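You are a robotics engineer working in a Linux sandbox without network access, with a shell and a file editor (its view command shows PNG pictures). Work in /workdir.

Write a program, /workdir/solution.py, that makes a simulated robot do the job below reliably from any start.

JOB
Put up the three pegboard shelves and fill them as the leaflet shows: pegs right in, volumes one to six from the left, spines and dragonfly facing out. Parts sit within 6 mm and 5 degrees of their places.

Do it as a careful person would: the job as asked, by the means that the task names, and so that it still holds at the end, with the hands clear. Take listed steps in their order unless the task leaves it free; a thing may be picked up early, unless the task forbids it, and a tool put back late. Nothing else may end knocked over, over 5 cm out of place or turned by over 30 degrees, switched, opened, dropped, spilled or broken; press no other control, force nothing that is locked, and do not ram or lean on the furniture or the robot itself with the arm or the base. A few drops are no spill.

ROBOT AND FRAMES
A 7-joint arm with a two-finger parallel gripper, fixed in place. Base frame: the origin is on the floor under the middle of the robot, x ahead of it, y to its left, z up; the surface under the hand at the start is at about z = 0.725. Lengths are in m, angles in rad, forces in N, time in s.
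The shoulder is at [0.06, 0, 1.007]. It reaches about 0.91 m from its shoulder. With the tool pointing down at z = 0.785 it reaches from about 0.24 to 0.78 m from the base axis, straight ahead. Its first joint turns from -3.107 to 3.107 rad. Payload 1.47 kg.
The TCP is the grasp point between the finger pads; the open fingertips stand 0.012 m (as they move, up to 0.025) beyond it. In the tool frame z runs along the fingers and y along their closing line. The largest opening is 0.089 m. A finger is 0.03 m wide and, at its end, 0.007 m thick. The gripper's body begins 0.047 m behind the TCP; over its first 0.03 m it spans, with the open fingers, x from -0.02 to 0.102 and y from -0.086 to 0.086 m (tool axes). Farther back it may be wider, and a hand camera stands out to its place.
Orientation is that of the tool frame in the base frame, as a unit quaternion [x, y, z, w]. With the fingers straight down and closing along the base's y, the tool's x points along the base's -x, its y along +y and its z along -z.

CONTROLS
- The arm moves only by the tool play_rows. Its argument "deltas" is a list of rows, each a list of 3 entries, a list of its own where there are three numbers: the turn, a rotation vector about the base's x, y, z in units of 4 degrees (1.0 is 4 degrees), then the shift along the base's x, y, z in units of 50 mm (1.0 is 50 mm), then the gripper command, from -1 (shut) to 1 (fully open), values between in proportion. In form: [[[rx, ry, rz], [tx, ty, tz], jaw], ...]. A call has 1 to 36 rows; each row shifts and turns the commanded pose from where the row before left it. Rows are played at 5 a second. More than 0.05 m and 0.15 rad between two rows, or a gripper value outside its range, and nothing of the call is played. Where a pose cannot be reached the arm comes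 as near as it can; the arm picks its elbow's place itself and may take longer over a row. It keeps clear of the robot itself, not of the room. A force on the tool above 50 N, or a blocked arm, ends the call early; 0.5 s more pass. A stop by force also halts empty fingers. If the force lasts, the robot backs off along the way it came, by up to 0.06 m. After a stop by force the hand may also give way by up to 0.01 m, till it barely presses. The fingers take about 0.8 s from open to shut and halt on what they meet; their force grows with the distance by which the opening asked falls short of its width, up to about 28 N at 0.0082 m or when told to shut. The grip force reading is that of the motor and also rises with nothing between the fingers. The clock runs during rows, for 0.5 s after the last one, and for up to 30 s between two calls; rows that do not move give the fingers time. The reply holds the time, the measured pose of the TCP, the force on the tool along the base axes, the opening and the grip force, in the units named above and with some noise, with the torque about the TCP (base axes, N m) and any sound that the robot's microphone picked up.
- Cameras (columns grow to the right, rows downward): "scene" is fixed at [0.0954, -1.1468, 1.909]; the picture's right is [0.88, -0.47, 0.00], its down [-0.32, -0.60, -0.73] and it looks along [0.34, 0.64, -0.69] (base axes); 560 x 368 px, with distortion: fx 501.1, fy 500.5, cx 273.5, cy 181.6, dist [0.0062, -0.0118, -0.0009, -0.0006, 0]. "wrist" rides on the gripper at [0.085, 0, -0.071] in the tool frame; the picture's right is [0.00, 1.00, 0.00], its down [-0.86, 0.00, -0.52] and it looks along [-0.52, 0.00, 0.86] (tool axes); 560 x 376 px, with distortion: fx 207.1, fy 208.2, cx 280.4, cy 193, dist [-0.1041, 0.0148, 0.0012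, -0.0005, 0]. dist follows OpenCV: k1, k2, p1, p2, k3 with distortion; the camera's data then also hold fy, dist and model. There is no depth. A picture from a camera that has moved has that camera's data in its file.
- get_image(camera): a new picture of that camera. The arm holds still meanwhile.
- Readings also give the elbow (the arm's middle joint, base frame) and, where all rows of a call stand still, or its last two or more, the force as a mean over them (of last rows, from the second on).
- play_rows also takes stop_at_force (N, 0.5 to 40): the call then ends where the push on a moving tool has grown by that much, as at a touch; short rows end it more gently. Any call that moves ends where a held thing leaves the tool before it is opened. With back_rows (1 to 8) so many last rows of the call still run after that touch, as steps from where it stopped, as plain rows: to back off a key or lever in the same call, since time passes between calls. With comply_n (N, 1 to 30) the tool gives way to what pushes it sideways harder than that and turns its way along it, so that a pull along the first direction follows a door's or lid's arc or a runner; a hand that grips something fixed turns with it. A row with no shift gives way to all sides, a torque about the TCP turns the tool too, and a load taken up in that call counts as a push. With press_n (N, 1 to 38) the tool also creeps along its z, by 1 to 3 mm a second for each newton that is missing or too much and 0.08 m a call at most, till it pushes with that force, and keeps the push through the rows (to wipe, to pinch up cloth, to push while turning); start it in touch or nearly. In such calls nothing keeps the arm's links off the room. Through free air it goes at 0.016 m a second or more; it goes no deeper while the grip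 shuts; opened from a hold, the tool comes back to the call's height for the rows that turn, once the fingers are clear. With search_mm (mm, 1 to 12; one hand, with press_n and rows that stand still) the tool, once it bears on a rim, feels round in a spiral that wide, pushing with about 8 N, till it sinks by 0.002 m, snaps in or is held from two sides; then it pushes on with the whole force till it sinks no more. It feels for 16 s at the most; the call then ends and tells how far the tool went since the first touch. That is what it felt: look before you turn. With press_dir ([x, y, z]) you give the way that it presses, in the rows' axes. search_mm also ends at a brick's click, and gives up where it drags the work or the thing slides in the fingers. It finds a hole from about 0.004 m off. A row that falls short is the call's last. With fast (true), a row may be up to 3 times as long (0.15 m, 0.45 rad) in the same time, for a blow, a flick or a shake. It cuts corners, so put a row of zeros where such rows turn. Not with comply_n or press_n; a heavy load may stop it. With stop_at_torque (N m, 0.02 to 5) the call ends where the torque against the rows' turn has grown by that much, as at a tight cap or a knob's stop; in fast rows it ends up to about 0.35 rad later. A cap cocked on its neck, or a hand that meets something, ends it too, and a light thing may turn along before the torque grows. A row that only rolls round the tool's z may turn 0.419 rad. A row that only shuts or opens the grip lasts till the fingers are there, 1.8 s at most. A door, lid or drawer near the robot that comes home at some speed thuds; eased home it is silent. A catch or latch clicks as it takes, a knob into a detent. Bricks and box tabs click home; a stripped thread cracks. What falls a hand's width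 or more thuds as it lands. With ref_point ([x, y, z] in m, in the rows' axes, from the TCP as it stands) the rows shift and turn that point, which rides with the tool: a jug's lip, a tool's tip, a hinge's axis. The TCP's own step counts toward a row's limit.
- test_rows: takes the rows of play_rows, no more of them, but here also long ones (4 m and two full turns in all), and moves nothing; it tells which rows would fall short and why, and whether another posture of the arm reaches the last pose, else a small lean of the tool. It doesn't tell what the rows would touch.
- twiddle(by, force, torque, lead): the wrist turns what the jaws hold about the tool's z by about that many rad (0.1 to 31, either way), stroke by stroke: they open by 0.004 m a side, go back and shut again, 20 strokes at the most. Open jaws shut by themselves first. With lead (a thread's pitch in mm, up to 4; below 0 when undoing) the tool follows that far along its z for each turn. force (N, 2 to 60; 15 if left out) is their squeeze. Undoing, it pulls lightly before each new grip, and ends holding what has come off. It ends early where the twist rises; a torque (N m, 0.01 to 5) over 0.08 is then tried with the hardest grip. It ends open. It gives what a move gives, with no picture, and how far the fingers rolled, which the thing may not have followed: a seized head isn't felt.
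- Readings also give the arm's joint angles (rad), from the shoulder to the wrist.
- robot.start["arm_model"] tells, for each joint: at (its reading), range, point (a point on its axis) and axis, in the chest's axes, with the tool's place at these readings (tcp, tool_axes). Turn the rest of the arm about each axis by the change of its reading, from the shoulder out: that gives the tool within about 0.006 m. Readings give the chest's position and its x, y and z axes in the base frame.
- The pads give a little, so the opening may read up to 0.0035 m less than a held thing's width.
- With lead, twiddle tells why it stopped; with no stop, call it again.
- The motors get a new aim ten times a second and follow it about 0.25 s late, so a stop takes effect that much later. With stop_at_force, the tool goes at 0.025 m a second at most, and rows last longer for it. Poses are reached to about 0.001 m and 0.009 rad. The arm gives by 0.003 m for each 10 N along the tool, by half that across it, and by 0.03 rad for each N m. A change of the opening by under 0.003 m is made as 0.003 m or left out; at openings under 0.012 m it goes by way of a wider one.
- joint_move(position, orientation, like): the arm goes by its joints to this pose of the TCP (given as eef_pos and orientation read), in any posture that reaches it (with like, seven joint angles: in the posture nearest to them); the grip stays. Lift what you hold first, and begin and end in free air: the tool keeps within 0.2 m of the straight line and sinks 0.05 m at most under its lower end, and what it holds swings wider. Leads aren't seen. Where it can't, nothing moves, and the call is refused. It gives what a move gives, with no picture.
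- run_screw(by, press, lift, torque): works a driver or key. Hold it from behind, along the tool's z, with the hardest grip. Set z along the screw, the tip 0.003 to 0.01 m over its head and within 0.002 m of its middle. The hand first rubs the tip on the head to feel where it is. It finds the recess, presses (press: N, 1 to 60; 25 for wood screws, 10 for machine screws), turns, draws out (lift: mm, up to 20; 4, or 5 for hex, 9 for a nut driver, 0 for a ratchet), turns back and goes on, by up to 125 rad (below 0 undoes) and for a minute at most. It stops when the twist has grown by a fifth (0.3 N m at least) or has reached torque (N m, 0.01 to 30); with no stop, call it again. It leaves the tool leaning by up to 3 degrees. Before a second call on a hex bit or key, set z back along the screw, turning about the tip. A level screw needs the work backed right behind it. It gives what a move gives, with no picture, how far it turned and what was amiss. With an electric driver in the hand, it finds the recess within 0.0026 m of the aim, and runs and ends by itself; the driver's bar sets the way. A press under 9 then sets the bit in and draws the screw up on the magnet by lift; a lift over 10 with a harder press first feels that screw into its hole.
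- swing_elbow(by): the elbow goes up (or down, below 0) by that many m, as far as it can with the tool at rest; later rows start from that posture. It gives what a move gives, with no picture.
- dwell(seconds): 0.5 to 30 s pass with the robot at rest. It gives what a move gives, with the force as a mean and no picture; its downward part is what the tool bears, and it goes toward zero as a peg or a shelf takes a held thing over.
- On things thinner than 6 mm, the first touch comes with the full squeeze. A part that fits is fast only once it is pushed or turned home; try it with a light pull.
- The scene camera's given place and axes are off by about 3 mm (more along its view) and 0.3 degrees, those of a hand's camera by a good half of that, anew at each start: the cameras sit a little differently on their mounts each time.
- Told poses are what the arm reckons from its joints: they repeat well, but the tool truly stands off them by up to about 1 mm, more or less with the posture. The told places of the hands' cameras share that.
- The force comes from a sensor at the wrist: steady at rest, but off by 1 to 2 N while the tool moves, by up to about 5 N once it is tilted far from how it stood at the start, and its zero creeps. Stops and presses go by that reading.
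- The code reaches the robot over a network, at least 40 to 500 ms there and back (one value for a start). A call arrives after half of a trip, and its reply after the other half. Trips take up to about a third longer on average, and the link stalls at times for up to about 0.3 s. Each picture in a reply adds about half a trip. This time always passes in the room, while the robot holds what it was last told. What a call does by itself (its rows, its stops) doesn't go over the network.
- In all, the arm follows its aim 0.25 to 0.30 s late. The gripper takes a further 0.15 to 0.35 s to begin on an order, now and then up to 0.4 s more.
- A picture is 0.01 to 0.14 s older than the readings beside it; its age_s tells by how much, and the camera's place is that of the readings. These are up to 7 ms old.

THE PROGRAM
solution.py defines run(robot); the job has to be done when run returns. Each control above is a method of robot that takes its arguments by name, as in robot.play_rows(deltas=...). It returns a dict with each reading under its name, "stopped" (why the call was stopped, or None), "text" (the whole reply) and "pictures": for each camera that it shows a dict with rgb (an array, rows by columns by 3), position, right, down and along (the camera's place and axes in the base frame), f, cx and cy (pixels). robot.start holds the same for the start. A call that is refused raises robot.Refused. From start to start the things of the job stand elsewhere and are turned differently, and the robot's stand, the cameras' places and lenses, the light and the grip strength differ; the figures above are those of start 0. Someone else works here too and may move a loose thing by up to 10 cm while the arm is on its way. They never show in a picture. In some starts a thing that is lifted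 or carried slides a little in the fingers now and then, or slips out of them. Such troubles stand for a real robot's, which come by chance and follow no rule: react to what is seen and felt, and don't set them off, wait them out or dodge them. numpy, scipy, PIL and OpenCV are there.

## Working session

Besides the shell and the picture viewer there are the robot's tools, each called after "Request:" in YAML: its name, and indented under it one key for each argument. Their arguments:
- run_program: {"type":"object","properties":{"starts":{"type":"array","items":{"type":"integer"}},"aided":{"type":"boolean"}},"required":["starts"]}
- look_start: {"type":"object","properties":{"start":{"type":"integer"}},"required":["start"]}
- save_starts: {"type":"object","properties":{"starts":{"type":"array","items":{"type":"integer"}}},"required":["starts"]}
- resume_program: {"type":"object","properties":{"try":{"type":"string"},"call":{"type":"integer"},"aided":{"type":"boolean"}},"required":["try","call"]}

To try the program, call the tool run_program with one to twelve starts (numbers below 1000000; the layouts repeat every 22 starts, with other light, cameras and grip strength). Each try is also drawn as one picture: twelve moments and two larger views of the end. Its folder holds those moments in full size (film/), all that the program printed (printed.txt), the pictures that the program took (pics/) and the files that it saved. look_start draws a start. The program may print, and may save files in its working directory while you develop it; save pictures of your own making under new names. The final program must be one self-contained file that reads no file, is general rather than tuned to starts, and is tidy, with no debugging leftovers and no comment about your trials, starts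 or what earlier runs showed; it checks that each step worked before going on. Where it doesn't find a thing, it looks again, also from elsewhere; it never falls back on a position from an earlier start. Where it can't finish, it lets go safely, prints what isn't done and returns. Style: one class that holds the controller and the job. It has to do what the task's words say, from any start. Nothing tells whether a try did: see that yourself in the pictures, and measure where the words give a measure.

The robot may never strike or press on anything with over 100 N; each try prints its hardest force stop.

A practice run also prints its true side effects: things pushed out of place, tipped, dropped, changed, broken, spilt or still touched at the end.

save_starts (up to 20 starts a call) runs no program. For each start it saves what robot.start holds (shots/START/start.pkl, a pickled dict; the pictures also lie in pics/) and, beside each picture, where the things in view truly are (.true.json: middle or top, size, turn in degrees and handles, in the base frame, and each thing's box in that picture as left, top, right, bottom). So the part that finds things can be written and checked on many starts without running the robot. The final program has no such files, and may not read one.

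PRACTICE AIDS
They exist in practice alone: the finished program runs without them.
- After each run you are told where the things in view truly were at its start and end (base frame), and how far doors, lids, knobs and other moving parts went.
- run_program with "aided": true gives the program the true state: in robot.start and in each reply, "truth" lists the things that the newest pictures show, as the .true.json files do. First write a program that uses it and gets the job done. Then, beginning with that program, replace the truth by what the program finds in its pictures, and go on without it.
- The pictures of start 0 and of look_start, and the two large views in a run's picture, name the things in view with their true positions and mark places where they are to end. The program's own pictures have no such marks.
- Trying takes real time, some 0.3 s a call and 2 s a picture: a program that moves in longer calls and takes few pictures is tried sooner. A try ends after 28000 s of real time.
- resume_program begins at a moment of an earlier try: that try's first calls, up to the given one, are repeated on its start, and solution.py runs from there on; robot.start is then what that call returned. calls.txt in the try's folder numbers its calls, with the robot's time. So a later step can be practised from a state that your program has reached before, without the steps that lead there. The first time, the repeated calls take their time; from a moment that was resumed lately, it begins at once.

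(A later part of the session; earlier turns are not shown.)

```bash
cd /workdir; cat src/a_head.py
```

```text
"""Puts up three pegboard shelves and fills them as the leaflet shows.

Everything is found with the wrist camera by fitting edge models of the parts.
Motions are planned against a world of boxes, and each step is checked by eye
or by touch before the next one begins.

A pose is a 4x4 matrix. A box is a pose whose last row holds its half sizes.
A part's own frame lies at its middle and matches the pegboard's frame when
the part is in its place: x into the pegboard, y to the left, z up.
"""
import functools
import heapq
import itertools
from types import SimpleNamespace as Record

import cv2
import numpy as np
from scipy.optimize import linear_sum_assignment
from scipy.spatial.transform import Rotation

MM = 0.001
DEG = np.pi / 180
TABLE = 0.725
TABLE_EDGE = -0.618
CELL = 0.002
VOXEL = 0.004
OPENING = 0.0889
CRUISE = 0.93
PAD = 0.009
LEVER = 0.3
SAG = 2 * DEG
WRIST = 0.275
EASY_REACH = 0.665
FULL_REACH = 0.72
ARM_MARGIN = 0.008
EX, EY, EZ = np.eye(3)


def unit(v):
    return v / (np.linalg.norm(v, axis=-1, keepdims=True) + 1e-12)


def shift(x=0.0, y=0.0, z=0.0):
    T = np.eye(4)
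    T[:3, 3] = x if np.ndim(x) else (x, y, z)
    return T


def turn(rotvec):
    T = np.eye(4)
    T[:3, :3] = Rotation.from_rotvec(rotvec).as_matrix()
    return T


def inverse(T):
    out = np.eye(4)
    out[:3, :3] = T[:3, :3].T
    out[:3, 3] = -T[:3, :3].T @ T[:3, 3]
    return out


def twisted(T, twist):
    """The pose shifted by twist[:3] and turned about its origin by twist[3:]."""
    out = turn(twist[3:]) @ T
    out[:3, 3] = T[:3, 3] + twist[:3]
    return out


def twist_between(A, B):
    return np.r_[B[:3, 3] - A[:3, 3], Rotation.from_matrix(B[:3, :3] @ A[:3, :3].T).as_rotvec()]


def carried(T, points):
    return points @ T[:3, :3].T + T[:3, 3]


def heading(T):
    return np.arctan2(T[1, 0], T[0, 0])


def slant(tilt, yaw=0.0):
    """The tool leaning from straight down toward the yaw, camera on the far side."""
    return turn(EZ * yaw) @ turn(-EY * tilt) @ np.diag([1.0, -1.0, -1.0, 1.0])


def attitude(down):
    """The least turn that makes a direction point down."""
    axis = np.cross(down, -EZ)
    return turn((unit(axis) if axis.any() else EX) * np.arccos(-unit(down)[2]))


def moved(T, x=0.0, y=0.0, z=0.0):
    return shift(x, y, z) @ T


def raised(T, height):
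    """The pose, lifted to the height if it is lower."""
    return moved(T, z=max(0.0, height - T[2, 3]))


def boxes_mm(*spans):
    """Boxes from rows of x0, x1, y0, y1, z0, z1 in mm."""
    spans = np.array(spans, float).reshape(-1, 3, 2) * MM
    out = np.tile(np.eye(4), (len(spans), 1, 1))
    out[:, :3, 3] = spans.mean(2)
    out[:, 3, :3] = np.abs(np.diff(spans)[..., 0]) / 2
    return out


def posed(T, boxes):
    """The boxes carried to a pose, or to each of a stack of poses."""
    T = T[..., None, :, :]
    out = np.empty(np.broadcast_shapes(T.shape, boxes.shape))
    out[..., :3, :] = T[..., :3, :3] @ boxes[..., :3, :]
    out[..., :3, 3] += T[..., :3, 3]
    out[..., 3, :] = boxes[..., 3, :]
    return out


def corners(box):
    return carried(box, np.array(list(itertools.product((-1, 1), repeat=3))) * box[3, :3])


def box_gaps(first, second, far=0.05):
    """For each box of second, its least distance from the boxes of first, up to far."""
    first = first.reshape(-1, 4, 4)
    offset = np.einsum('bji,abj->abi', second[:, :3, :3], first[:, None, :3, 3] - second[:, :3, 3])
    rough = np.linalg.norm(np.maximum(np.abs(offset) - second[:, 3, :3], 0), axis=2)
    a, b = np.nonzero(rough - np.linalg.norm(first[:, 3, :3], axis=1)[:, None] < far)
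    t, ha, hb = offset[a, b], first[a, 3, :3], second[b, 3, :3]
    R = second[b, :3, :3].transpose(0, 2, 1) @ first[a, :3, :3]
    A = np.abs(R)
    along_b = np.abs(t) - hb - np.einsum('nij,nj->ni', A, ha)
    along_a = np.abs(np.einsum('nij,ni->nj', R, t)) - ha - np.einsum('nij,ni->nj', A, hb)
    u, v = [1, 2, 0], [2, 0, 1]
    across = (np.abs(t[:, v, None] * R[:, u] - t[:, u, None] * R[:, v])
              - hb[:, u, None] * A[:, v] - hb[:, v, None] * A[:, u]
              - ha[:, None, u] * A[:, :, v] - ha[:, None, v] * A[:, :, u])
    gap = np.where(A < 0.9999, across / np.sqrt(np.maximum(1 - R * R, 1e-6)), -1).max((1, 2), initial=-1)
    for along in (along_a, along_b):
        apart = np.linalg.norm(np.maximum(along, 0), axis=1)
        gap = np.maximum(gap, np.where(apart > 0, apart, along.max(1, initial=-1)))
    out = np.full(len(second), far)
    np.minimum.at(out, b, gap)
    return out


def sight(eye, points, boxes):
    """What share of the way from the eye to each of the points is free of the boxes."""
    origin = np.einsum('bji,bj->bi', boxes[:, :3, :3], eye - boxes[:, :3, 3])[:, None]
    ray = (points - eye) @ boxes[:, :3, :3] + 1e-12
    reach = boxes[:, None, 3, :3] / np.abs(ray)
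    enter, leave = (-origin / ray - reach).max(2), (-origin / ray + reach).min(2)
    return np.where((enter < leave) & (enter > 0), enter, 1).min(0, initial=1)


def edge(a, b, n1, n2, smooth=False, step=6.0):
    """Samples of an edge given in mm: point, direction, two face normals, smoothness."""
    a, b = np.array(a, float), np.array(b, float)
    count = max(1, int(round(np.linalg.norm(b - a) / step)))
    points = a + (np.arange(count)[:, None] + 0.5) / count * (b - a)
    return np.c_[points * MM, np.tile(np.r_[unit(b - a), n1, n2, smooth], (count, 1))]


def showing(edges, toward, least):
    """Which edge samples show from the given directions, and along which lines they then run."""
    first, second, smooth = (edges[:, 6:9] * toward).sum(1), (edges[:, 9:12] * toward).sum(1), edges[:, 12] > 0
    contour = unit(np.cross(edges[:, 6:9] + edges[:, 9:12], toward))
    return (np.where(smooth, first * second < 0, np.maximum(first, second) > least),
            np.where(smooth[:, None], contour, edges[:, 3:6]))


def outline(points, normal, step=6.0):
    """Edge samples of a closed figure drawn on a face."""
    return np.vstack([edge(a, b, normal, normal, step=step) for a, b in zip(points, np.roll(points, -1, 0))])


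def prism(profile, depth, step=6.0):
    """Edge samples of a profile (y, z; anticlockwise) drawn out along x."""
    ring = np.c_[np.zeros(len(profile)), profile]
    following = np.roll(ring, -1, 0)
    normals = unit(np.cross(following - ring, EX))
    end, parts = EX * depth / 2, []
    for a, b, n, before in zip(ring, following, normals, np.roll(normals, 1, 0)):
        parts.append(edge(a - end, a + end, n, before, n @ before > 0.9, step))
        parts += [edge(a + side * end, b + side * end, n, side * EX, step=step) for side in (-1, 1)]
    return np.vstack(parts)


def cuboid(x, y, z, step=6.0):
    return prism(np.array([(-y, -z), (y, -z), (y, z), (-y, z)]) / 2, x, step)


def lathe(profile, sides=24, step=4.0):
    """Edge samples of a profile (radius, z; from the foot up) turned about z."""
    profile = np.array(profile, float)
    slopes = unit(np.diff(profile, axis=0))
    half, parts = np.pi / sides, []

    def at(angle, radius, z):
        return np.array([radius * np.cos(angle), radius * np.sin(angle), z])

    for angle, k in itertools.product(np.arange(sides) * 2 * half, range(1, len(slopes))):
        (dr0, dz0), (dr, dz) = slopes[k - 1], slopes[k]
        parts.append(edge(at(angle - half, *profile[k]), at(angle + half, *profile[k]),
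                          at(angle, dz0, -dr0), at(angle, dz, -dr), dr0 * dr + dz0 * dz > 0.7, 20))
        if abs(dz) > 0.1:
            parts.append(edge(at(angle, *profile[k]), at(angle, *profile[k + 1]),
                              at(angle - half, dz, -dr), at(angle + half, dz, -dr), True, step))
    return np.vstack(parts)


def circle(radius, count):
    angles = np.arange(count) * 2 * np.pi / count
    return radius * np.c_[np.cos(angles), np.sin(angles)]


def grid_mm(xs, ys, zs):
    return np.array(list(itertools.product(xs, ys, zs)), float) * MM


def mark(xs, ys, zs, plain_zs, normal, contrast):
    """A print on a face: points on it, points beside it, the face's normal, and by how much the print is lighter."""
    return grid_mm(xs, ys, zs), grid_mm(xs, ys, plain_zs), normal, contrast


def part_kind(size, edges, patches, top=None, yaws=(0,), slack=(6, 5), rest=None, height=None, marks=()):
    """A kind of part, given in mm and degrees.

    patches: surface points and their normal, by name, for colour checks.
    marks: the prints that tell which way round it is.
    top: height, length and width of the rectangle that it shows from above.
    yaws, slack: the turns to try at a spot, and the range of the fit from each.
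    rest, height: its attitude and the height of its middle as it is handed out.
    """
    x, y, z = np.array(size) / 2
    return Record(half=np.array([x, y, z]) * MM, box=boxes_mm((-x, x, -y, y, -z, z)), edges=edges, patches=patches,
                  top=top and np.array(top) * MM, yaws=np.array(yaws) * DEG, slack=(slack[0] * MM, slack[1] * DEG),
                  rest=np.eye(4) if rest is None else rest, height=(height or z) * MM, marks=marks)


def board_kind(length, groove):
    notch = [(-11, -8), (-6, -3), (6, -3), (11, -8)]
    profile = [(y + dy, z) for y in (-groove, groove) for dy, z in notch]
    profile += [(length / 2, -8), (length / 2, 8), (-length / 2, 8), (-length / 2, -8)]
    return part_kind((105, length, 16), prism(np.array(profile, float), 105, 8),
                     {'body': (grid_mm([-52], range(-60, 61, 15), [2]), -EX)}, top=(111, length, 16), yaws=(0, 180),
                     slack=(6, 2), rest=turn(-EZ * np.pi / 2) @ turn(EY * np.pi / 2), height=58.5)


def book_edges():
    """The covers, which are open at the fore-edge, and the three faces of the page block."""
    covers = cuboid(90, 22, 130, 8)
    parts = [covers[(covers[:, 0] < 0.0449) | (np.abs(covers[:, 4]) < 0.5)]]
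    for s in (-1, 1):
        parts += [edge((-42.5, y, 63 * s), (43, y, 63 * s), s * EZ, s * EZ, step=5) for y in (-9, 9)]
        parts += [edge((-42.5, -8, 63 * s), (-42.5, 8, 63 * s), s * EZ, s * EZ, step=2.5),
                  edge((43, -8, 63 * s), (43, 8, 63 * s), s * EZ, EX, step=2),
                  edge((43, 9 * s, -63), (43, 9 * s, 63), EX, EX, step=8)]
    return np.vstack(parts)


QUARTER = np.linspace(0, np.pi / 2, 15)
CORE = grid_mm((-6, 0, 6), (-6, 0, 6), [0])
KINDS = {
    'peg': part_kind(
        (147, 19, 19), lathe([(0, -73.5), (7.3, -73.5), (9.5, -70), (9.5, 70), (7.3, 73.5), (0, 73.5)],
                             step=8)[:, [2, 0, 1, 5, 3, 4, 8, 6, 7, 11, 9, 10, 12]],
        {'body': (grid_mm(range(-60, 61, 15), [0], [0]), None)}, top=(21, 147, 19), slack=(6, 3), height=21),
    'short board': board_kind(150, 40),
    'long board': board_kind(290, 120),
    'book': part_kind(
        (90, 22, 130),
        book_edges(),
        {'body': (grid_mm(range(-35, 36, 10), (-3, 3), [63]), EZ),
         'left': (grid_mm((-35, -20, 20, 35), [11], (-20, 0, 45, 55)), EY),
         'right': (grid_mm((-35, -20, 20, 35), [-11], (-20, 0, 45, 55)), -EY),
         'spine': (grid_mm([-45], (-4, 0, 4), range(-30, 56, 8)), -EX),
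         'pages': (grid_mm([43], (-4, 0, 4), range(-30, 56, 8)), EX)}, top=(128, 86, 19),
        marks=(mark([-45], (-3, 0, 3), (32, 36, 40, 44, -52, -55, -58), (-32, -36, -40, -44, 52, 55, 58), -EX, 0.2),
               mark(range(-26, 27, 3), [-11], (28, 30, 32), (0, 42, 46), -EY, 0.12))),
    'bookend': part_kind(
        (48, 40, 80), prism(np.vstack([(-20, -40), np.c_[40 * np.cos(QUARTER) - 20, 80 * np.sin(QUARTER) - 40]]), 48, 5),
        {'body': (np.vstack([CORE * 2 - (0, 0.002, z) for z in (0, 0.02)]), None)},
        yaws=range(0, 360, 30), slack=(14, 17)),
    'frame': part_kind(
        (22, 68, 88),
        np.vstack([cuboid(22, 68, 88, 5),
                   outline([(-11, -27.5, -37.5), (-11, 27.5, -37.5), (-11, 27.5, 37.5), (-11, -27.5, 37.5)], -EX)]),
        {'body': (grid_mm((-4, 4), range(-24, 25, 12), [44]), EZ)}, top=(88, 68, 22), yaws=(90, 270),
        marks=(mark([-11], (-14, -11, -8, 8, 11, 14), (2, 4, 8, 10), (-8, -6, 19, 21), -EX, -0.1),)),
    'vase': part_kind(
        (46, 46, 95), lathe([(0, -47.5), (16.5, -47.5), (22.7, -34), (23, -10), (10.7, 22), (10.7, 43), (11.5, 47),
                             (8, 47.5), (0, 0)]),
        {'body': (np.vstack([CORE * 2 - (0, 0, z) for z in (0.01, 0.025)]), None)}, slack=(16, 0)),
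    'plant': part_kind(
        (49, 49, 80), lathe([(0, -40), (18.5, -40), (24.7, 10), (0, 10)]),
        {'body': (CORE * 2 - (0, 0, 0.025), None), 'leaves': (CORE + (0, 0, 0.028), None)}, slack=(16, 0)),
}


def grasp(point, tilt, yaw, width, cost):
    """A way to hold a part, given in mm and degrees: the tool's pose in the part's frame."""
    return Record(T=shift(np.array(point) * MM) @ slant(tilt * DEG, yaw * DEG), width=width * MM, cost=cost)


def lead(tilt):
    """How far, in mm, a finger's foremost corner stands ahead of the TCP."""
    return 24 * np.sin(tilt * DEG) + 15.5 * np.cos(tilt * DEG)


def board_grasps(offsets):
    """Holds by the front edge, with the fingers on the two faces."""
    return [Record(T=shift(x * MM, y * MM) @ turn(EZ * yaw * DEG) @ turn(EY * np.pi / 2) @ turn(EZ * roll * DEG),
                   width=0.016, cost=abs(yaw) / 40 + abs(y) / 25 + cost)
            for x, cost in ((-23, 0), (-37, 1.5)) for y in offsets for yaw in (0, 15, -15, 30, -30) for roll in (90, -90)]


# The holds with which a part can be put in its place.
FINAL_GRASPS = {
    'peg': [grasp((-17, 0, 13), tilt, 0, 19, abs(tilt - 48) / 15) for tilt in (40, 48, 56)],
    'short board': board_grasps([0]),
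    'long board': board_grasps([0, -20, 20, -40, 40]),
    'book': [grasp((-15 - lead(tilt), 0, z), tilt, 0, 22, abs(tilt - 25) / 40 + (z - 34) / 15)
             for tilt in (5, 18, 30, 45, 58) for z in (34, 46)],
    'bookend': [grasp((-17 * way, -1, z), tilt, 90 - 90 * way, 39, abs(tilt - 56) / 30 + (z + 6) / 15)
                for way in (1, -1) for tilt, z in ((45, -6), (56, -6), (68, -6), (45, 4), (56, 4), (68, 2), (75, 4))],
    'frame': [grasp((-5, 0, z), tilt, 0, 68, abs(tilt - 52) / 30 + z / 20) for tilt in (52, 62) for z in (2, 16)],
    'vase': [grasp((-4, 0, z), tilt, 0, 22, cost) for tilt, z, cost in ((50, 46, 0), (60, 42, 0.3), (72, 38, 0.8),
                                                                        (38, 48, 0.3))],
    'plant': [grasp((-7, 0, z), tilt, 0, 48, cost) for tilt, z, cost in ((55, 0, 0), (65, -2, 0.3), (42, 2, 0.3))],
}
# Where else a part may be pinched: the fingers' closing line, the width along it, and the pads' middle with its cost.
PINCHES = {
    'peg': [(EY, 19, {(0, 0, 0): 0})],
    'short board': [(EZ, 16, {(0, 0, 0): 0, (-25, 0, 0): 0.5, (25, 0, 0): 0.5, (0, -50, 0): 1, (0, 50, 0): 1})],
    'long board': [(EZ, 16, {(x, y, 0): abs(y) / 25 + 0.3 for x in (-20, 20) for y in (-30, 0, 30)})],
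    'book': [(EY, 22, {(x, 0, z): abs(x) / 50 + {0: 0, 42: 0.6, 65: 3}[abs(z)]
                       for x in (-26, 0, 26) for z in (-42, 0, 42, 65)})],
    'bookend': [(EX, 48, {(0, -4, -12): 0, (0, -5, 8): 0.7}), (EY, 39, {(0, -1, -14): 0.7, (0, -2, 4): 2})],
    'frame': [(EY, 68, {(0, 0, 0): 0, (0, 0, 22): 0.4, (0, 0, -22): 0.4}),
              (EX, 22, {(0, 0, 0): 0, (0, 0, 22): 0.4, (0, -22, 22): 1, (0, 22, 22): 1})],
    'vase': [(EY, 23, {(0, 0, 39): 0.3}), (EY, 46, {(0, 0, -12): 0.6})],
    'plant': [(EY, 48, {(0, 0, -4): 0})],
}
# How far, in degrees and either way, the closing fingers may turn and tip a part that cannot be taken square.
TWISTS = {'book': ((12, 0), (24, 0), (20, 12), (28, 22)), 'bookend': ((14, 0), (26, 0)), 'frame': ((12, 0), (24, 0))}
# Where a part is set down when the fingers have no room at its place, to be pushed home from there:
# mm toward the pegboard, mm along its own y, and the cost.
STANDOFFS = {'book': ((-34, 0, 3), (-42, 0, 4)), 'bookend': ((0, 30, 3), (-20, 30, 5))}
# By how much the fingers open wider than a part: if there is room, and where there is little.
ROOMS = (0.016, 0.010, 0.006)
# Where, in turn, a peg's tip feels for its hole: to the left and up.
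PECKS = np.vstack([(0, 0), circle(2.6, 4)[[3, 1, 0, 2]], circle(5, 10)]) * MM
# Turns about its own z that leave a part looking the same.
SYMMETRY = {'peg': 2, 'short board': 2, 'long board': 2, 'vase': 18, 'plant': 18}
# The directions that can point down when a part rests on a level surface.
STANCES = dict.fromkeys(KINDS, (-EZ, EZ, -EX, EX, -EY, EY)) | {
    'peg': (-EZ,), 'bookend': (-EZ, -EY, -EX, EX, unit(EY + 0.28 * EZ)), 'vase': (-EZ, EX, unit(EX + 0.2 * EZ)),
    'plant': (-EZ, unit(EX - 0.12 * EZ))}
# The stances by way of which a fallen part is stood up, by their cost.
STOPOVERS = {'book': {9: (EX, -EX), 18: (EZ,)}, 'frame': {9: (EX, EY, -EY), 18: (EZ, -EX)}, 'bookend': {9: (-EY, EX, -EX)}}
# The top edges of the pegboard's feet, against which a lying slab can be tipped up; x points over the foot.
KERBS = [shift(-0.162, y * MM, 0.008) @ turn(EZ * yaw * DEG) for y, yaw in ((135, -90), (95, 90), (-95, -90), (-135, 90))]
# How the tool may lean and be rolled, in degrees, as it drags a thing.
DRAG_LEANS = ((0, 0), (20, 0), (0, 180), (20, 180), (40, 0), (55, 0), (68, 0))
# The opening at which two fingertips move a lying slab, and their heights over the table as they push its rim.
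SPREAD = 0.046
SHOVE_HEIGHTS = np.array([13, 22, 39]) * MM
# Half turns that leave the box round a part as it is, and the parts whose outline they keep.
FLIPS = [np.eye(4)] + [turn(axis * np.pi) for axis in (EX, EY, EZ)]
SLABS = ('book', 'frame', 'short board', 'long board')
ROUND = ('vase', 'plant')
# The directions into which edges in space are sorted.
LINES = np.vstack([np.c_[circle(np.cos(rise * DEG), count), np.full(count, np.sin(rise * DEG))][:used]
                   for rise, count, used in ((0, 24, 12), (25, 14, 14), (52, 9, 9), (90, 1, 1))])
ALL_MOVES = np.diag([0.004] * 3 + [4 * DEG] * 3)
COVERS = {f'volume {k + 1}': np.log(colour) for k, colour in enumerate(
    ((45, 65, 125), (50, 95, 62), (145, 45, 45), (205, 195, 165), (35, 115, 115), (95, 62, 45)))}
PALE_VOLUME = 'volume 4'

# The leaflet, step by step: name, kind, place of the middle in the pegboard's frame (mm), turn (degrees).
LEAFLET = (
    [(f'peg {k + 1}', 'peg', (-37.5, y, z), 0)
     for k, (y, z) in enumerate(((280, 165), (200, 165), (120, 85), (-120, 85), (-200, 245), (-280, 245)))]
    + [('long board', 'long board', (-53.5, 0, 97.5), 0), ('left board', 'short board', (-53.5, 240, 177.5), 0),
       ('right board', 'short board', (-53.5, -240, 257.5), 0), ('left bookend', 'bookend', (-53, 90, 145.5), 0)]
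    + [(f'volume {k + 1}', 'book', (-53, 58 - 23.2 * k, 170.5), 0) for k in range(6)]
    + [('right bookend', 'bookend', (-53, -90, 145.5), 180), ('plant', 'plant', (-53.5, -240, 305.5), 0),
       ('frame', 'frame', (-38, 270, 229.5), 0), ('vase', 'vase', (-58.4, 200, 233), 0)])

HOLE_ROWS = 85 + 80 * np.arange(3)
HOLE_COLUMNS = 80 * np.arange(8) - 280
PEGBOARD_EDGES = np.vstack([outline(np.c_[np.zeros(12), circle(10.2, 12) + (y, z)], -EX)
                            for y in HOLE_COLUMNS for z in HOLE_ROWS])

# The fixed surroundings in the pegboard's frame: the pegboard, its two feet, the wall to its left
# with the window sill, the wall behind it, and the leaflet's easel.
FURNITURE = np.concatenate([
    boxes_mm((0, 40, -320, 320, 0, 331), (-206, 0, 94, 136, 0, 8), (-206, 0, -136, -94, 0, 8),
             (-1500, 400, 494, 700, 0, 1200), (-1500, -375, 412, 500, 135, 195), (130, 400, -1200, 500, 0, 1200)),
    posed(shift(-0.125, 0, 0) @ turn(EY * 37 * DEG), boxes_mm((0, 120, -820, -315, 0, 330)))])
TABLE_TOP = boxes_mm((TABLE_EDGE / MM - 2, 400, -1500, 800, -125, 0))
# The room that parts may take up before they have been seen.
CLUTTER = boxes_mm((-620, 100, -600, 490, 0, 135))
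# What holds a peg or a board as it is handed out, in the part's frame.
HOLDERS = {'peg': boxes_mm((-47, -33, -27, 27, -21, -4), (33, 47, -27, 27, -21, -4)),
           'short board': boxes_mm((24, 58.5, -17, 17, -21, -8), (24, 58.5, -17, 17, 8, 21)),
           'long board': boxes_mm((24, 58.5, -80, 80, -21, -8), (24, 58.5, -80, 80, 8, 21))}
# Flat areas that have not the table's colour: the mat, and the floor beyond the table's front edge.
NOT_TABLE = boxes_mm((-620, 130, -1200, -508, 0, 3), (-1500, -612, -1200, 500, -2, 1))

# The robot's own stand, shoulder and post, and its links as (joint that carries it, joint at its origin,
# joint axes that are its y and z, extent).
OWN_BASE = boxes_mm((-200, 190, -170, 170, 0, 745), (-30, 150, -90, 90, 745, 930), (-150, -65, 125, 215, 745, 1800))
ARM_LINKS = [(3, 3, 3, 4, (-60, 60, -100, 100, -60, 60)), (4, 4, 5, 4, (-52, 52, -52, 52, -330, -130)),
             (4, 4, 5, 4, (-48, 48, -92, 92, -130, 48)), (5, 4, 5, 6, (-122, 45, -48, 48, -70, 45))]
# How far, in m, a way through the air may be drawn up and in toward the robot.
DETOURS = ((0, 0), (0.03, 0.03), (0, 0.08), (0.07, 0.07), (0.03, 0.15), (0.12, 0.04), (0.12, 0.15), (0.2, 0.2))
# From where the table, a shelf and a single thing are looked at: degrees round them and from above.
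TABLE_SIDES = ((-55, 35), (-55, 12), (0, 5), (55, 12), (55, 35), (0, 40))
SHELF_SIDES = ((-35, 30), (-20, 55), (0, 20), (20, 55), (35, 30))
CLOSE_SIDES = ((-50, 38), (0, 45), (50, 38))
SETBACKS = 30
HAND_MARGINS = np.array([1.5, 1.5, 2] * 2 + [4] * 8) * MM
CAMERA = np.array([0.085, 0, -0.071])


def hand_boxes(width):
    """The gripper in the tool frame at an opening: six finger boxes, then its body, then the camera."""
    w = width / MM / 2
    tip = np.interp(2 * w, (0, 22, 44, 66, 89), (25, 24.2, 22, 18, 12))
    wide = np.interp(2 * w, (0, 22, 44, 89), (50, 60, 70, 86))
    fingers = [span for s in (-1, 1) for span in (
        (-15.5, 15.5, s * w, s * (w + 7.5), tip - 12, tip),
        (-15.5, 15.5, s * w, s * (w + 13), tip - 42, tip - 12),
        (-12, 12, s * (w + 1), s * (w + 20), -50, tip - 42))]
    return boxes_mm(*fingers, (-9, 9, -w - 33, w + 33, -60, tip - 55), (-9, 9, -wide, wide, -88, -52),
                    (-25, 25, -50, 50, -70, -47), (-37, 37, -50, 50, -155, -70), (-60, -37, -18, 18, -122, -84),
                    (-42, 42, -56, 42, -235, -155), (35, 90, -12, 12, -132, -95), (76, 107, -22, 22, -102, -66))


@functools.lru_cache(maxsize=None)
def downs(kind):
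    """Directions in a part's frame that stand for all ways in which it can lean."""
    if kind == 'peg':
        return np.insert(circle(1, 48)[:13], 1, 0, axis=1)
    if kind in ROUND:
        return np.insert(circle(1, 36)[:19, ::-1], 0, 0, axis=1)
    count = 500 if kind in SLABS else 220
    z, angle = np.linspace(-1, 1, count), np.arange(count) * np.pi * (3 - np.sqrt(5))
    found = np.c_[np.sqrt(1 - z * z)[:, None] * np.c_[np.cos(angle), np.sin(angle)], z]
    return found[(found[:, :2] >= 0).all(1)] if kind in SLABS else found


def body_gap(hold, kind):
    """How far the gripper's body stays off the box round the part that it holds."""
    return box_gaps(posed(hold.T, hand_boxes(hold.width)[7:]), KINDS[kind].box)[0]


@functools.lru_cache(maxsize=None)
def grasps(kind, final):
    """The final holds of a kind, or those and its pinches from all sides, each as deep as the gripper allows."""
    found = [hold for hold in FINAL_GRASPS[kind] if body_gap(hold, kind) > 0.003]
    for line, width, middles in () if final else PINCHES[kind]:
        for middle, angle, roll in itertools.product(middles, np.arange(0, 360, 15) * DEG, (0, np.pi)):
            T = shift(np.array(middle) * MM) @ turn(line * angle) @ turn(np.cross(EY, line) * np.pi / 2) @ turn(EZ * roll)
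            holds = (Record(T=T @ shift(z=-PAD - back), width=width * MM, cost=middles[middle] + 15 * back)
                     for back in np.arange(0, 0.021 if middle != (0, 0, 0) or width > 30 else 0.04, 0.004))
            found += itertools.islice((hold for hold in holds if body_gap(hold, kind) > 0.009), 1)
    return found


@functools.lru_cache(maxsize=None)
def scoops(kind):
    """The ways to take a lying slab by a free rim: one finger goes under the rim and lifts it before the two shut.

    up: the face that lies uppermost. entry: the tool's pose at the rim. lean: how the slab is moved by the lifting.
    """
    half, found = KINDS[kind].half, []
    thick, axes = 2 * half.min(), np.vstack([np.eye(3), -np.eye(3)])
    for up, into, aside, overlap, roll in itertools.product(axes, axes, (0, -0.025, 0.025), (0.026, 0.019, 0.013), (1, -1)):
        if 2 * half @ np.abs(up) > thick or up @ into:
            continue
        across, hinge = np.cross(up, into), (into - up) * half
        rim = (-into - up) * half + across * aside
        T = shift(rim + up * thick / 2 + into * (overlap - 0.024))
        T[:3, :3] = np.c_[across * roll, up * roll, into]
        hold = Record(T=T, width=thick)
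        for angle in np.arange(0, 41, 10) * DEG:
            lean = shift(hinge) @ turn(across * angle) @ shift(-hinge)
            width = (overlap - 0.003) * np.tan(angle) + thick / np.cos(angle)
            entry = moved(lean @ T, rim - carried(lean, rim) + lean[:3, :3] @ up * (width - thick) / 2)
            found.append(Record(hold=hold, up=up, entry=entry, lean=lean, width=width,
                                cost=0.1 / overlap - 3.4 + 40 * abs(aside) + angle))
    return found
```

```bash
cd /workdir; cat src/b_init.py
```

```text
class ShelfJob:
    """The arm's controller, the eye and the job itself. A step that fails raises RuntimeError."""

    def __init__(self, robot):
        self.robot = robot
        self.random = np.random.default_rng(0)
        self.mount = np.eye(4)
        self.cast = np.zeros(3)
        self.masks = {}
        self.board = None
        self.fixed = np.concatenate([boxes_mm((190, 1200, -1500, 800, 600, TABLE / MM)), OWN_BASE])
        self.things = []
        self.stuck = set()
        self.held = None
        self.doubt = None
        self.parkings = 0
        self.jaw = 1.0
        self.read_arm(robot.start)
        self.note(robot.start)
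        self.planned = self.q

    # -------------------------------------------------------------- kinematics

    def read_arm(self, start):
        model = start['arm_model']
        chest = np.eye(4)
        chest[:3] = np.c_[np.transpose(start['chest axes']), start['chest position']]
        self.joints_at, self.limits = np.array(model['at']), np.array(model['range']).T
        self.points = carried(chest, np.array(model['point']))
        self.axes = unit(np.array(model['axis']) @ chest[:3, :3].T)
        self.screws = np.zeros((7, 4, 4))
        self.screws[:, :3, :3] = np.cross(np.eye(3), self.axes[:, None])
        self.screws[:, :3, 3] = np.cross(self.points, self.axes)
        self.tool_at = chest @ shift(model['tcp']) @ turn(
            Rotation.from_matrix(np.transpose(model['tool_axes'])).as_rotvec())
        links = []
        for _, origin, y, z, span in ARM_LINKS:
            frame = shift(self.points[origin])
            frame[:3, :3] = np.c_[np.cross(self.axes[y], self.axes[z]), self.axes[y], self.axes[z]]
            links.append(posed(frame, boxes_mm(span)))
        self.link_boxes = links

    def chain(self, q):
        """The motion of each link for a stack of postures."""
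        angle = (np.atleast_2d(q) - self.joints_at).T[..., None, None]
        steps = (np.eye(4) + np.sin(angle) * self.screws[:, None]
                 + (1 - np.cos(angle)) * (self.screws @ self.screws)[:, None])
        return np.array(list(itertools.accumulate(steps, np.matmul)))

    def tool_of(self, q):
        return self.chain(q)[6] @ self.tool_at

    def jacobian(self, q):
        links = self.chain(q)
        tool = links[6] @ self.tool_at
        axes = np.einsum('jnab,jb->nja', links[..., :3, :3], self.axes)
        points = np.einsum('jnab,jb->nja', links[..., :3, :3], self.points) + links[..., :3, 3].swapaxes(0, 1)
        return tool, np.concatenate([np.cross(axes, tool[:, None, :3, 3] - points), LEVER * axes], 2).swapaxes(1, 2)

    def solve(self, T, q, rounds):
        """Steps a stack of postures toward a tool pose by the least joint motion; tells which got there."""
        for _ in range(rounds + 1):
            tool, J = self.jacobian(q)
            miss = np.c_[T[:3, 3] - tool[:, :3, 3],
                         LEVER * Rotation.from_matrix(T[:3, :3] @ tool[:, :3, :3].swapaxes(1, 2)).as_rotvec()]
            there = np.linalg.norm(miss, axis=1) < 0.0005
            if there.all():
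                break
            step = (J.swapaxes(1, 2) @ np.linalg.solve(J @ J.swapaxes(1, 2) + 1e-4 * np.eye(6), miss[..., None]))[..., 0]
            step *= np.minimum(1, 0.4 / (np.abs(step).max(1, keepdims=True) + 1e-9))
            q = np.clip(q + step, self.limits[0] + 0.04, self.limits[1] - 0.04)
        return q, there

    def strain(self, q):
        """A cost for postures near a joint's end, near a singularity or with the elbow swung far out."""
        room = np.minimum(q - self.limits[0], self.limits[1] - q)
        weakest = np.linalg.svd(self.jacobian(q)[1], compute_uv=False)[:, -1]
        return (6 * np.maximum(0.35 - room, 0).sum(1) + 40 * np.maximum(0.075 - weakest, 0)
                + 0.8 * np.maximum(np.abs(q[:, 2]) - 0.6, 0) + 2 * np.maximum(-0.9 - q[:, 1], 0))

    def arm_boxes(self, q):
        links = self.chain(q)
        return np.concatenate([posed(links[entry[0]], box) for entry, box in zip(ARM_LINKS, self.link_boxes)], 1)

    # ------------------------------------------------------------------ motion

    def note(self, reply):
        self.T = shift(reply['eef_pos']) @ turn(Rotation.from_quat(reply['orientation']).as_rotvec())
        self.q = np.array(reply['joint angles'], float)
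        self.force = np.array(reply['wrist_force'], float)
        self.width = reply['gripper_width']
        self.stopped = reply['stopped']
        self.reply = reply  #D
        return reply

    def row(self, twist=np.zeros(6)):
        return [(twist[3:] / (4 * DEG)).tolist(), (twist[:3] / 0.05).tolist(), self.jaw]

    def play(self, rows, **options):
        self.note(self.robot.play_rows(deltas=rows, **options))
        self.log('play', len(rows), options)  #D
        return not self.stopped

    def glide(self, path, step=0.03, **options):
        """Goes through the tool poses without a halt; false if something stopped the move."""
        poses = self.swept([self.T, *path], step)
        rows = [self.row(twist_between(a, b)) for a, b in zip(poses, poses[1:])]
        return all(self.play(rows[k:k + 36], **options) for k in range(0, len(rows), 36))

    def move(self, *path, **options):
        """Goes from one tool pose to the next in straight lines; false if something stopped the move."""
        return all(self.glide([goal], **options) for goal in path)

    def arrive(self, T, step=0.03):
        """Moves to a pose in free air and takes out what is left of the error."""
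        def distance():
            return np.linalg.norm(twist_between(self.T, T) * (1, 1, 1, 0.1, 0.1, 0.1))

        if distance() > 0.003 and not self.move(T, step=step):
            return False
        return distance() < 0.001 or self.move(twisted(self.T, 0.7 * twist_between(self.T, T)))

    def set_jaws(self, width):
        jaw = float(np.clip(2 * width / OPENING - 1, -1, 1))
        if jaw != self.jaw:
            self.jaw = jaw
            self.play([self.row()])
            for _ in range(2):
                if width > 0 and abs(self.width - width) > 0.003:
                    self.play([self.row()] * 2)

    def swing(self, q):
        """A joint move to a posture; false if it was refused or stopped."""
        T = self.tool_of(q)[0]
        try:
            self.note(self.robot.joint_move(position=T[:3, 3].tolist(), like=q.tolist(),
                                            orientation=Rotation.from_matrix(T[:3, :3]).as_quat().tolist()))
        except self.robot.Refused:
            self.log('refused', q.round(2), T[:3, 3].round(3))  #D
            return False
        self.log('swing', 'like', q.round(2), 'off', np.abs(q - self.q).max().round(2))  #D
        return not self.stopped

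    def look(self):
        reply = self.robot.get_image(camera='wrist')
        self.truth = reply.get('truth')  #D
        self.audit()  #D
        return self.view_from(reply['pictures']['wrist'])

    # --------------------------------------------------------------- clearance

    def world(self, *left_out):
        """All boxes but those of the given things, each with its thing's name if that may be set aside."""
        things = [thing for thing in self.things if thing.T is not None and thing is not self.held
                  and not any(thing is other for other in left_out)]
        return Record(boxes=np.concatenate([self.fixed] + [posed(thing.T, thing.shape.box) for thing in things]),
                      owners=[None] * len(self.fixed)
                      + [thing.name if thing.movable and thing.name not in self.stuck else None for thing in things])

    @staticmethod
    def swept(path, step=0.015):
        poses = [path[0]]
        for start, goal in zip(path, path[1:]):
            way = twist_between(start, goal)
            count = int(max(np.linalg.norm(way[:3]), np.linalg.norm(way[3:]) * LEVER) / step) + 1
            poses += [twisted(start, way * (k + 1) / count) for k in range(count)]
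        return np.array(poses)

    @staticmethod
    def judge(boxes, world, need=0.0):
        """What the boxes would touch (None stands for anything fixed), and a cost for near misses."""
        gaps = box_gaps(boxes, world.boxes, np.max(need) + 0.015) - need
        return {world.owners[k] for k in np.nonzero(gaps < 0)[0]}, float((1 - np.maximum(gaps, 0) / 0.015).sum())

    def hand_clash(self, path, width, world):
        hand = hand_boxes(width)
        hand[:, 3, :3] += HAND_MARGINS[:, None]
        return self.judge(posed(self.swept(path), hand), world)

    def airborne(self):
        """The hand and its load as boxes in the tool frame."""
        load = [posed(self.held.grip, self.held.shape.box)] if self.held else []
        return np.concatenate([hand_boxes(self.width)] + load)

    def follow(self, q, path):
        """The postures that rows along a path lead through, for a stack of first postures."""
        trail, fine = [], np.ones(len(q), bool)
        for T in self.swept(path, 0.03):
            before = q
            q, there = self.solve(T, q, 4)
            fine &= there & (np.abs(q - before).max(1) < 0.4)
            trail.append(q)
            if not fine.any():
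                break
        return np.stack(trail, 1), fine

    def trail_cost(self, trail, world):
        touched, near = self.judge(self.arm_boxes(trail), world, ARM_MARGIN)
        return touched, self.strain(trail).max() + 0.3 * near

    def postures(self, path, world, draws=40):
        """Postures at a path's first pose from which rows can follow it, as (blockers, cost, posture)."""
        key = max(path, key=lambda T: np.linalg.norm(carried(T, -0.25 * EZ) - self.points[1]))
        place = next(k for k, T in enumerate(path) if T is key)
        seeds = self.random.uniform([-0.7, -0.3, -0.5, 0.7, -2.9, -1.2, -2.5], [0.7, 0.8, 0.5, 2.0, 2.9, 2.0, 2.5],
                                    (draws, 7))
        seeds[::4, 4] *= 0.2
        seeds[:, 0] += np.arctan2(*(carried(key, -0.2 * EZ) - self.points[0])[1::-1])
        q, there = self.solve(key, np.vstack([self.q, self.planned, seeds]), 30)
        if not there.any():
            return []
        trail, fine = self.follow(q[there], path[place::-1])
        if not fine.any():
            return []
        trail, fine = self.follow(trail[fine, -1], path)
        trail, found = trail[fine], []
        for each in trail:
            touched, cost = self.trail_cost(each, world)
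            if None not in touched:
                found.append((touched, cost + 0.1 * np.abs(each[0] - self.q).sum(), each[0]))
        return sorted(found, key=lambda entry: 10 * len(entry[0]) + entry[1])

    @staticmethod
    def leeway(boxes, world, wanted):
        """The clearance to keep from each box of the world: as wanted, or less where the boxes are nearer already."""
        gaps = box_gaps(boxes, world.boxes)
        return np.minimum(wanted, np.minimum(0.7 * gaps, gaps - 0.001))

    def joint_line_clear(self, a, b, world, needs):
        line = np.linspace(a, b, int(np.abs(b - a).max() / 0.05) + 2)
        return not (self.judge(posed(self.tool_of(line), self.airborne()), world, needs[0])[0]
                    or self.judge(self.arm_boxes(line), world, needs[1])[0])

    def joint_route(self, goal, world):
        """Postures that lead to the goal by clear straight lines in joint space, or None."""
        ends = np.array([self.q, goal])
        needs = (self.leeway(posed(self.tool_of(ends), self.airborne()), world, 0.025),
                 self.leeway(self.arm_boxes(ends), world, 2 * ARM_MARGIN))
        if self.joint_line_clear(*ends, world, needs):
            return [goal]
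        for count in (1,) * 40 + (2,) * 80:
            share = np.linspace(0, 1, count + 2)[1:-1, None] if count == 1 else np.array([[0.1], [0.9]])
            vias = ends[0] + share * (ends[1] - ends[0]) + self.random.normal(0, 0.2, (count, 7))
            vias[:, 1] -= self.random.uniform(0.1, 0.8)
            vias[:, 3] += self.random.uniform(-0.4, 0.4)
            route = [self.q, *np.clip(vias, self.limits[0] + 0.15, self.limits[1] - 0.15), goal]
            if self.strain(np.array(route[1:-1])).max() < 3 and all(
                    self.joint_line_clear(a, b, world, needs) for a, b in zip(route, route[1:])):
                return route[1:]
        return None

    def next_leg(self, goal):
        """As much of the joint line to the goal as keeps the tool near its own straight line."""
        for share in (1, 0.7, 0.5, 0.35, 0.25):
            end = self.q + share * (goal - self.q)
            places = self.tool_of(np.linspace(self.q, end, 15))[:, :3, 3]
            if (np.linalg.norm(places - np.linspace(places[0], places[-1], 15), axis=1).max() < 0.14
                    and places[:, 2].min() > places[[0, -1], 2].min() - 0.035):
                break
        return end

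    def travel(self, goal, world):
        """Goes to a posture by joint moves, with a new route wherever the arm takes up another posture than asked."""
        route = self.joint_route(goal, world)
        for _ in range(20):
            if not route:
                return route is not None
            leg = self.next_leg(route[0])
            if not self.swing(leg):
                break
            if np.abs(self.q - leg).max() > 0.3:
                route = self.joint_route(goal, world)
            elif np.allclose(leg, route[0]):
                route = route[1:]
        return False

    def rows_cost(self, path, world):
        """What it costs the arm to follow a path by rows from its present posture; infinite if it cannot."""
        trail, fine = self.follow(self.q[None], [self.T] + path)
        touched, cost = self.trail_cost(trail[0], world) if fine[0] else (True, 0)
        return np.inf if touched else cost

    def routes(self, A, B, boxes, world):
        """The arcs round the shoulder on which boxes on the tool get clear from one pose to another, lowest first."""
        centre = shift(*self.points[0, :2])
        bearings = [np.arctan2(*(T[:2, 3] - centre[:2, 3])[::-1]) for T in (A, B)]
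        start, end = (turn(-EZ * bearing) @ inverse(centre) @ T for bearing, T in zip(bearings, (A, B)))
        ways = [twist_between(start, end)]
        angle = np.linalg.norm(ways[0][3:])
        if angle > 1.8:
            ways.append(np.r_[ways[0][:3], ways[0][3:] * (1 - 2 * np.pi / angle)])
        need = self.leeway(posed(np.array([A, B]), boxes), world, 0.03)
        count = 2 if np.linalg.norm(twist_between(A, B) * (1, 1, 1, LEVER, LEVER, LEVER)) < 0.15 else 8
        for (up, inward), way in itertools.product(DETOURS, ways):
            shares = np.arange(1, count + 1) / count
            route = [centre @ turn(EZ * np.interp(share, (0, 1), bearings))
                     @ moved(twisted(start, way * share), -inward * bump, 0, up * bump)
                     for share, bump in zip(shares, np.minimum(1, 4 * np.minimum(shares, 1 - shares)))]
            if not self.judge(posed(self.swept([A] + route, 0.025), boxes), world, need)[0]:
                yield route

    def go_by_rows(self, path, around, limit):
        """Goes to a path's first pose by rows, if that is clear and leaves the arm fit for the rest."""
        world, best = self.world(), None
        for route in itertools.islice(self.routes(self.T, path[0], self.airborne(), world), 5):
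            cost = max(self.rows_cost(route, world), self.rows_cost(route + path, around))
            if cost < limit:
                best, limit = route, cost - 0.5
                if cost < 1:
                    break
        if best is None:
            return False
        arrived = self.glide(best, 0.032 if self.held else 0.042)
        self.check_load()
        return arrived and self.rows_cost(path, around) < limit + 2.5

    def go_by_joints(self, path, around):
        """Goes to a path's first pose by joint moves, trying one sort of posture after another."""
        tried = []
        for touched, cost, q in self.postures(path, around, 160):
            if touched or len(tried) > 3 or any(np.abs(q - other).max() < 0.5 for other in tried):
                continue
            tried.append(q)
            arrived = self.travel(q, self.world())
            self.check_load()
            if arrived and self.rows_cost(path, around) < cost + 1.5:
                return True
        return False

    def rise(self, height):
        """Lifts the tool, and draws it in where the arm would be too stretched; false if it cannot."""
        world, inward = self.world(), unit((self.points[1] - self.T[:3, 3]) * (1, 1, 0))
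        need = np.minimum(self.leeway(posed(self.T, self.airborne()), world, 0.0), -0.002)
        for way in (EZ, unit(EZ + 0.5 * inward), unit(EZ + 1.5 * inward), inward):
            goal = moved(self.T, way * height)
            if (not self.judge(posed(self.swept([self.T, goal])[1:], self.airborne()), world, need)[0]
                    and self.rows_cost([goal], world) < 8):
                return self.move(goal, step=0.02)
        return False

    def go_to_start(self, path, thing=None):
        """Brings the tool to a path's first pose, in a posture from which rows can follow the path with the thing.

        A load goes by rows if it can. Joint moves need more room, so where refused they begin and end higher up.
        """
        around, inward = self.world(thing), unit((self.points[1] - path[0][:3, 3]) * (1, 1, 0))
        if self.go_by_rows(path, around, 7 if self.held else 1) or self.go_by_joints(path, around):
            return
        for height, back in ((0.06, 0.02), (0.1, 0.08), (0.16, 0.02), (0.2, 0.1)):
            entry = [moved(path[0], height * EZ + back * inward)] + path
            if self.T[2, 3] < TABLE + 0.4:
                self.rise(0.06)
                self.check_load()
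            if self.go_by_rows(path, around, 4):
                return
            if self.go_by_joints(entry, around) and self.move(path[0]):
                return
        self.check_load()
        raise RuntimeError('the arm found no way there')
```

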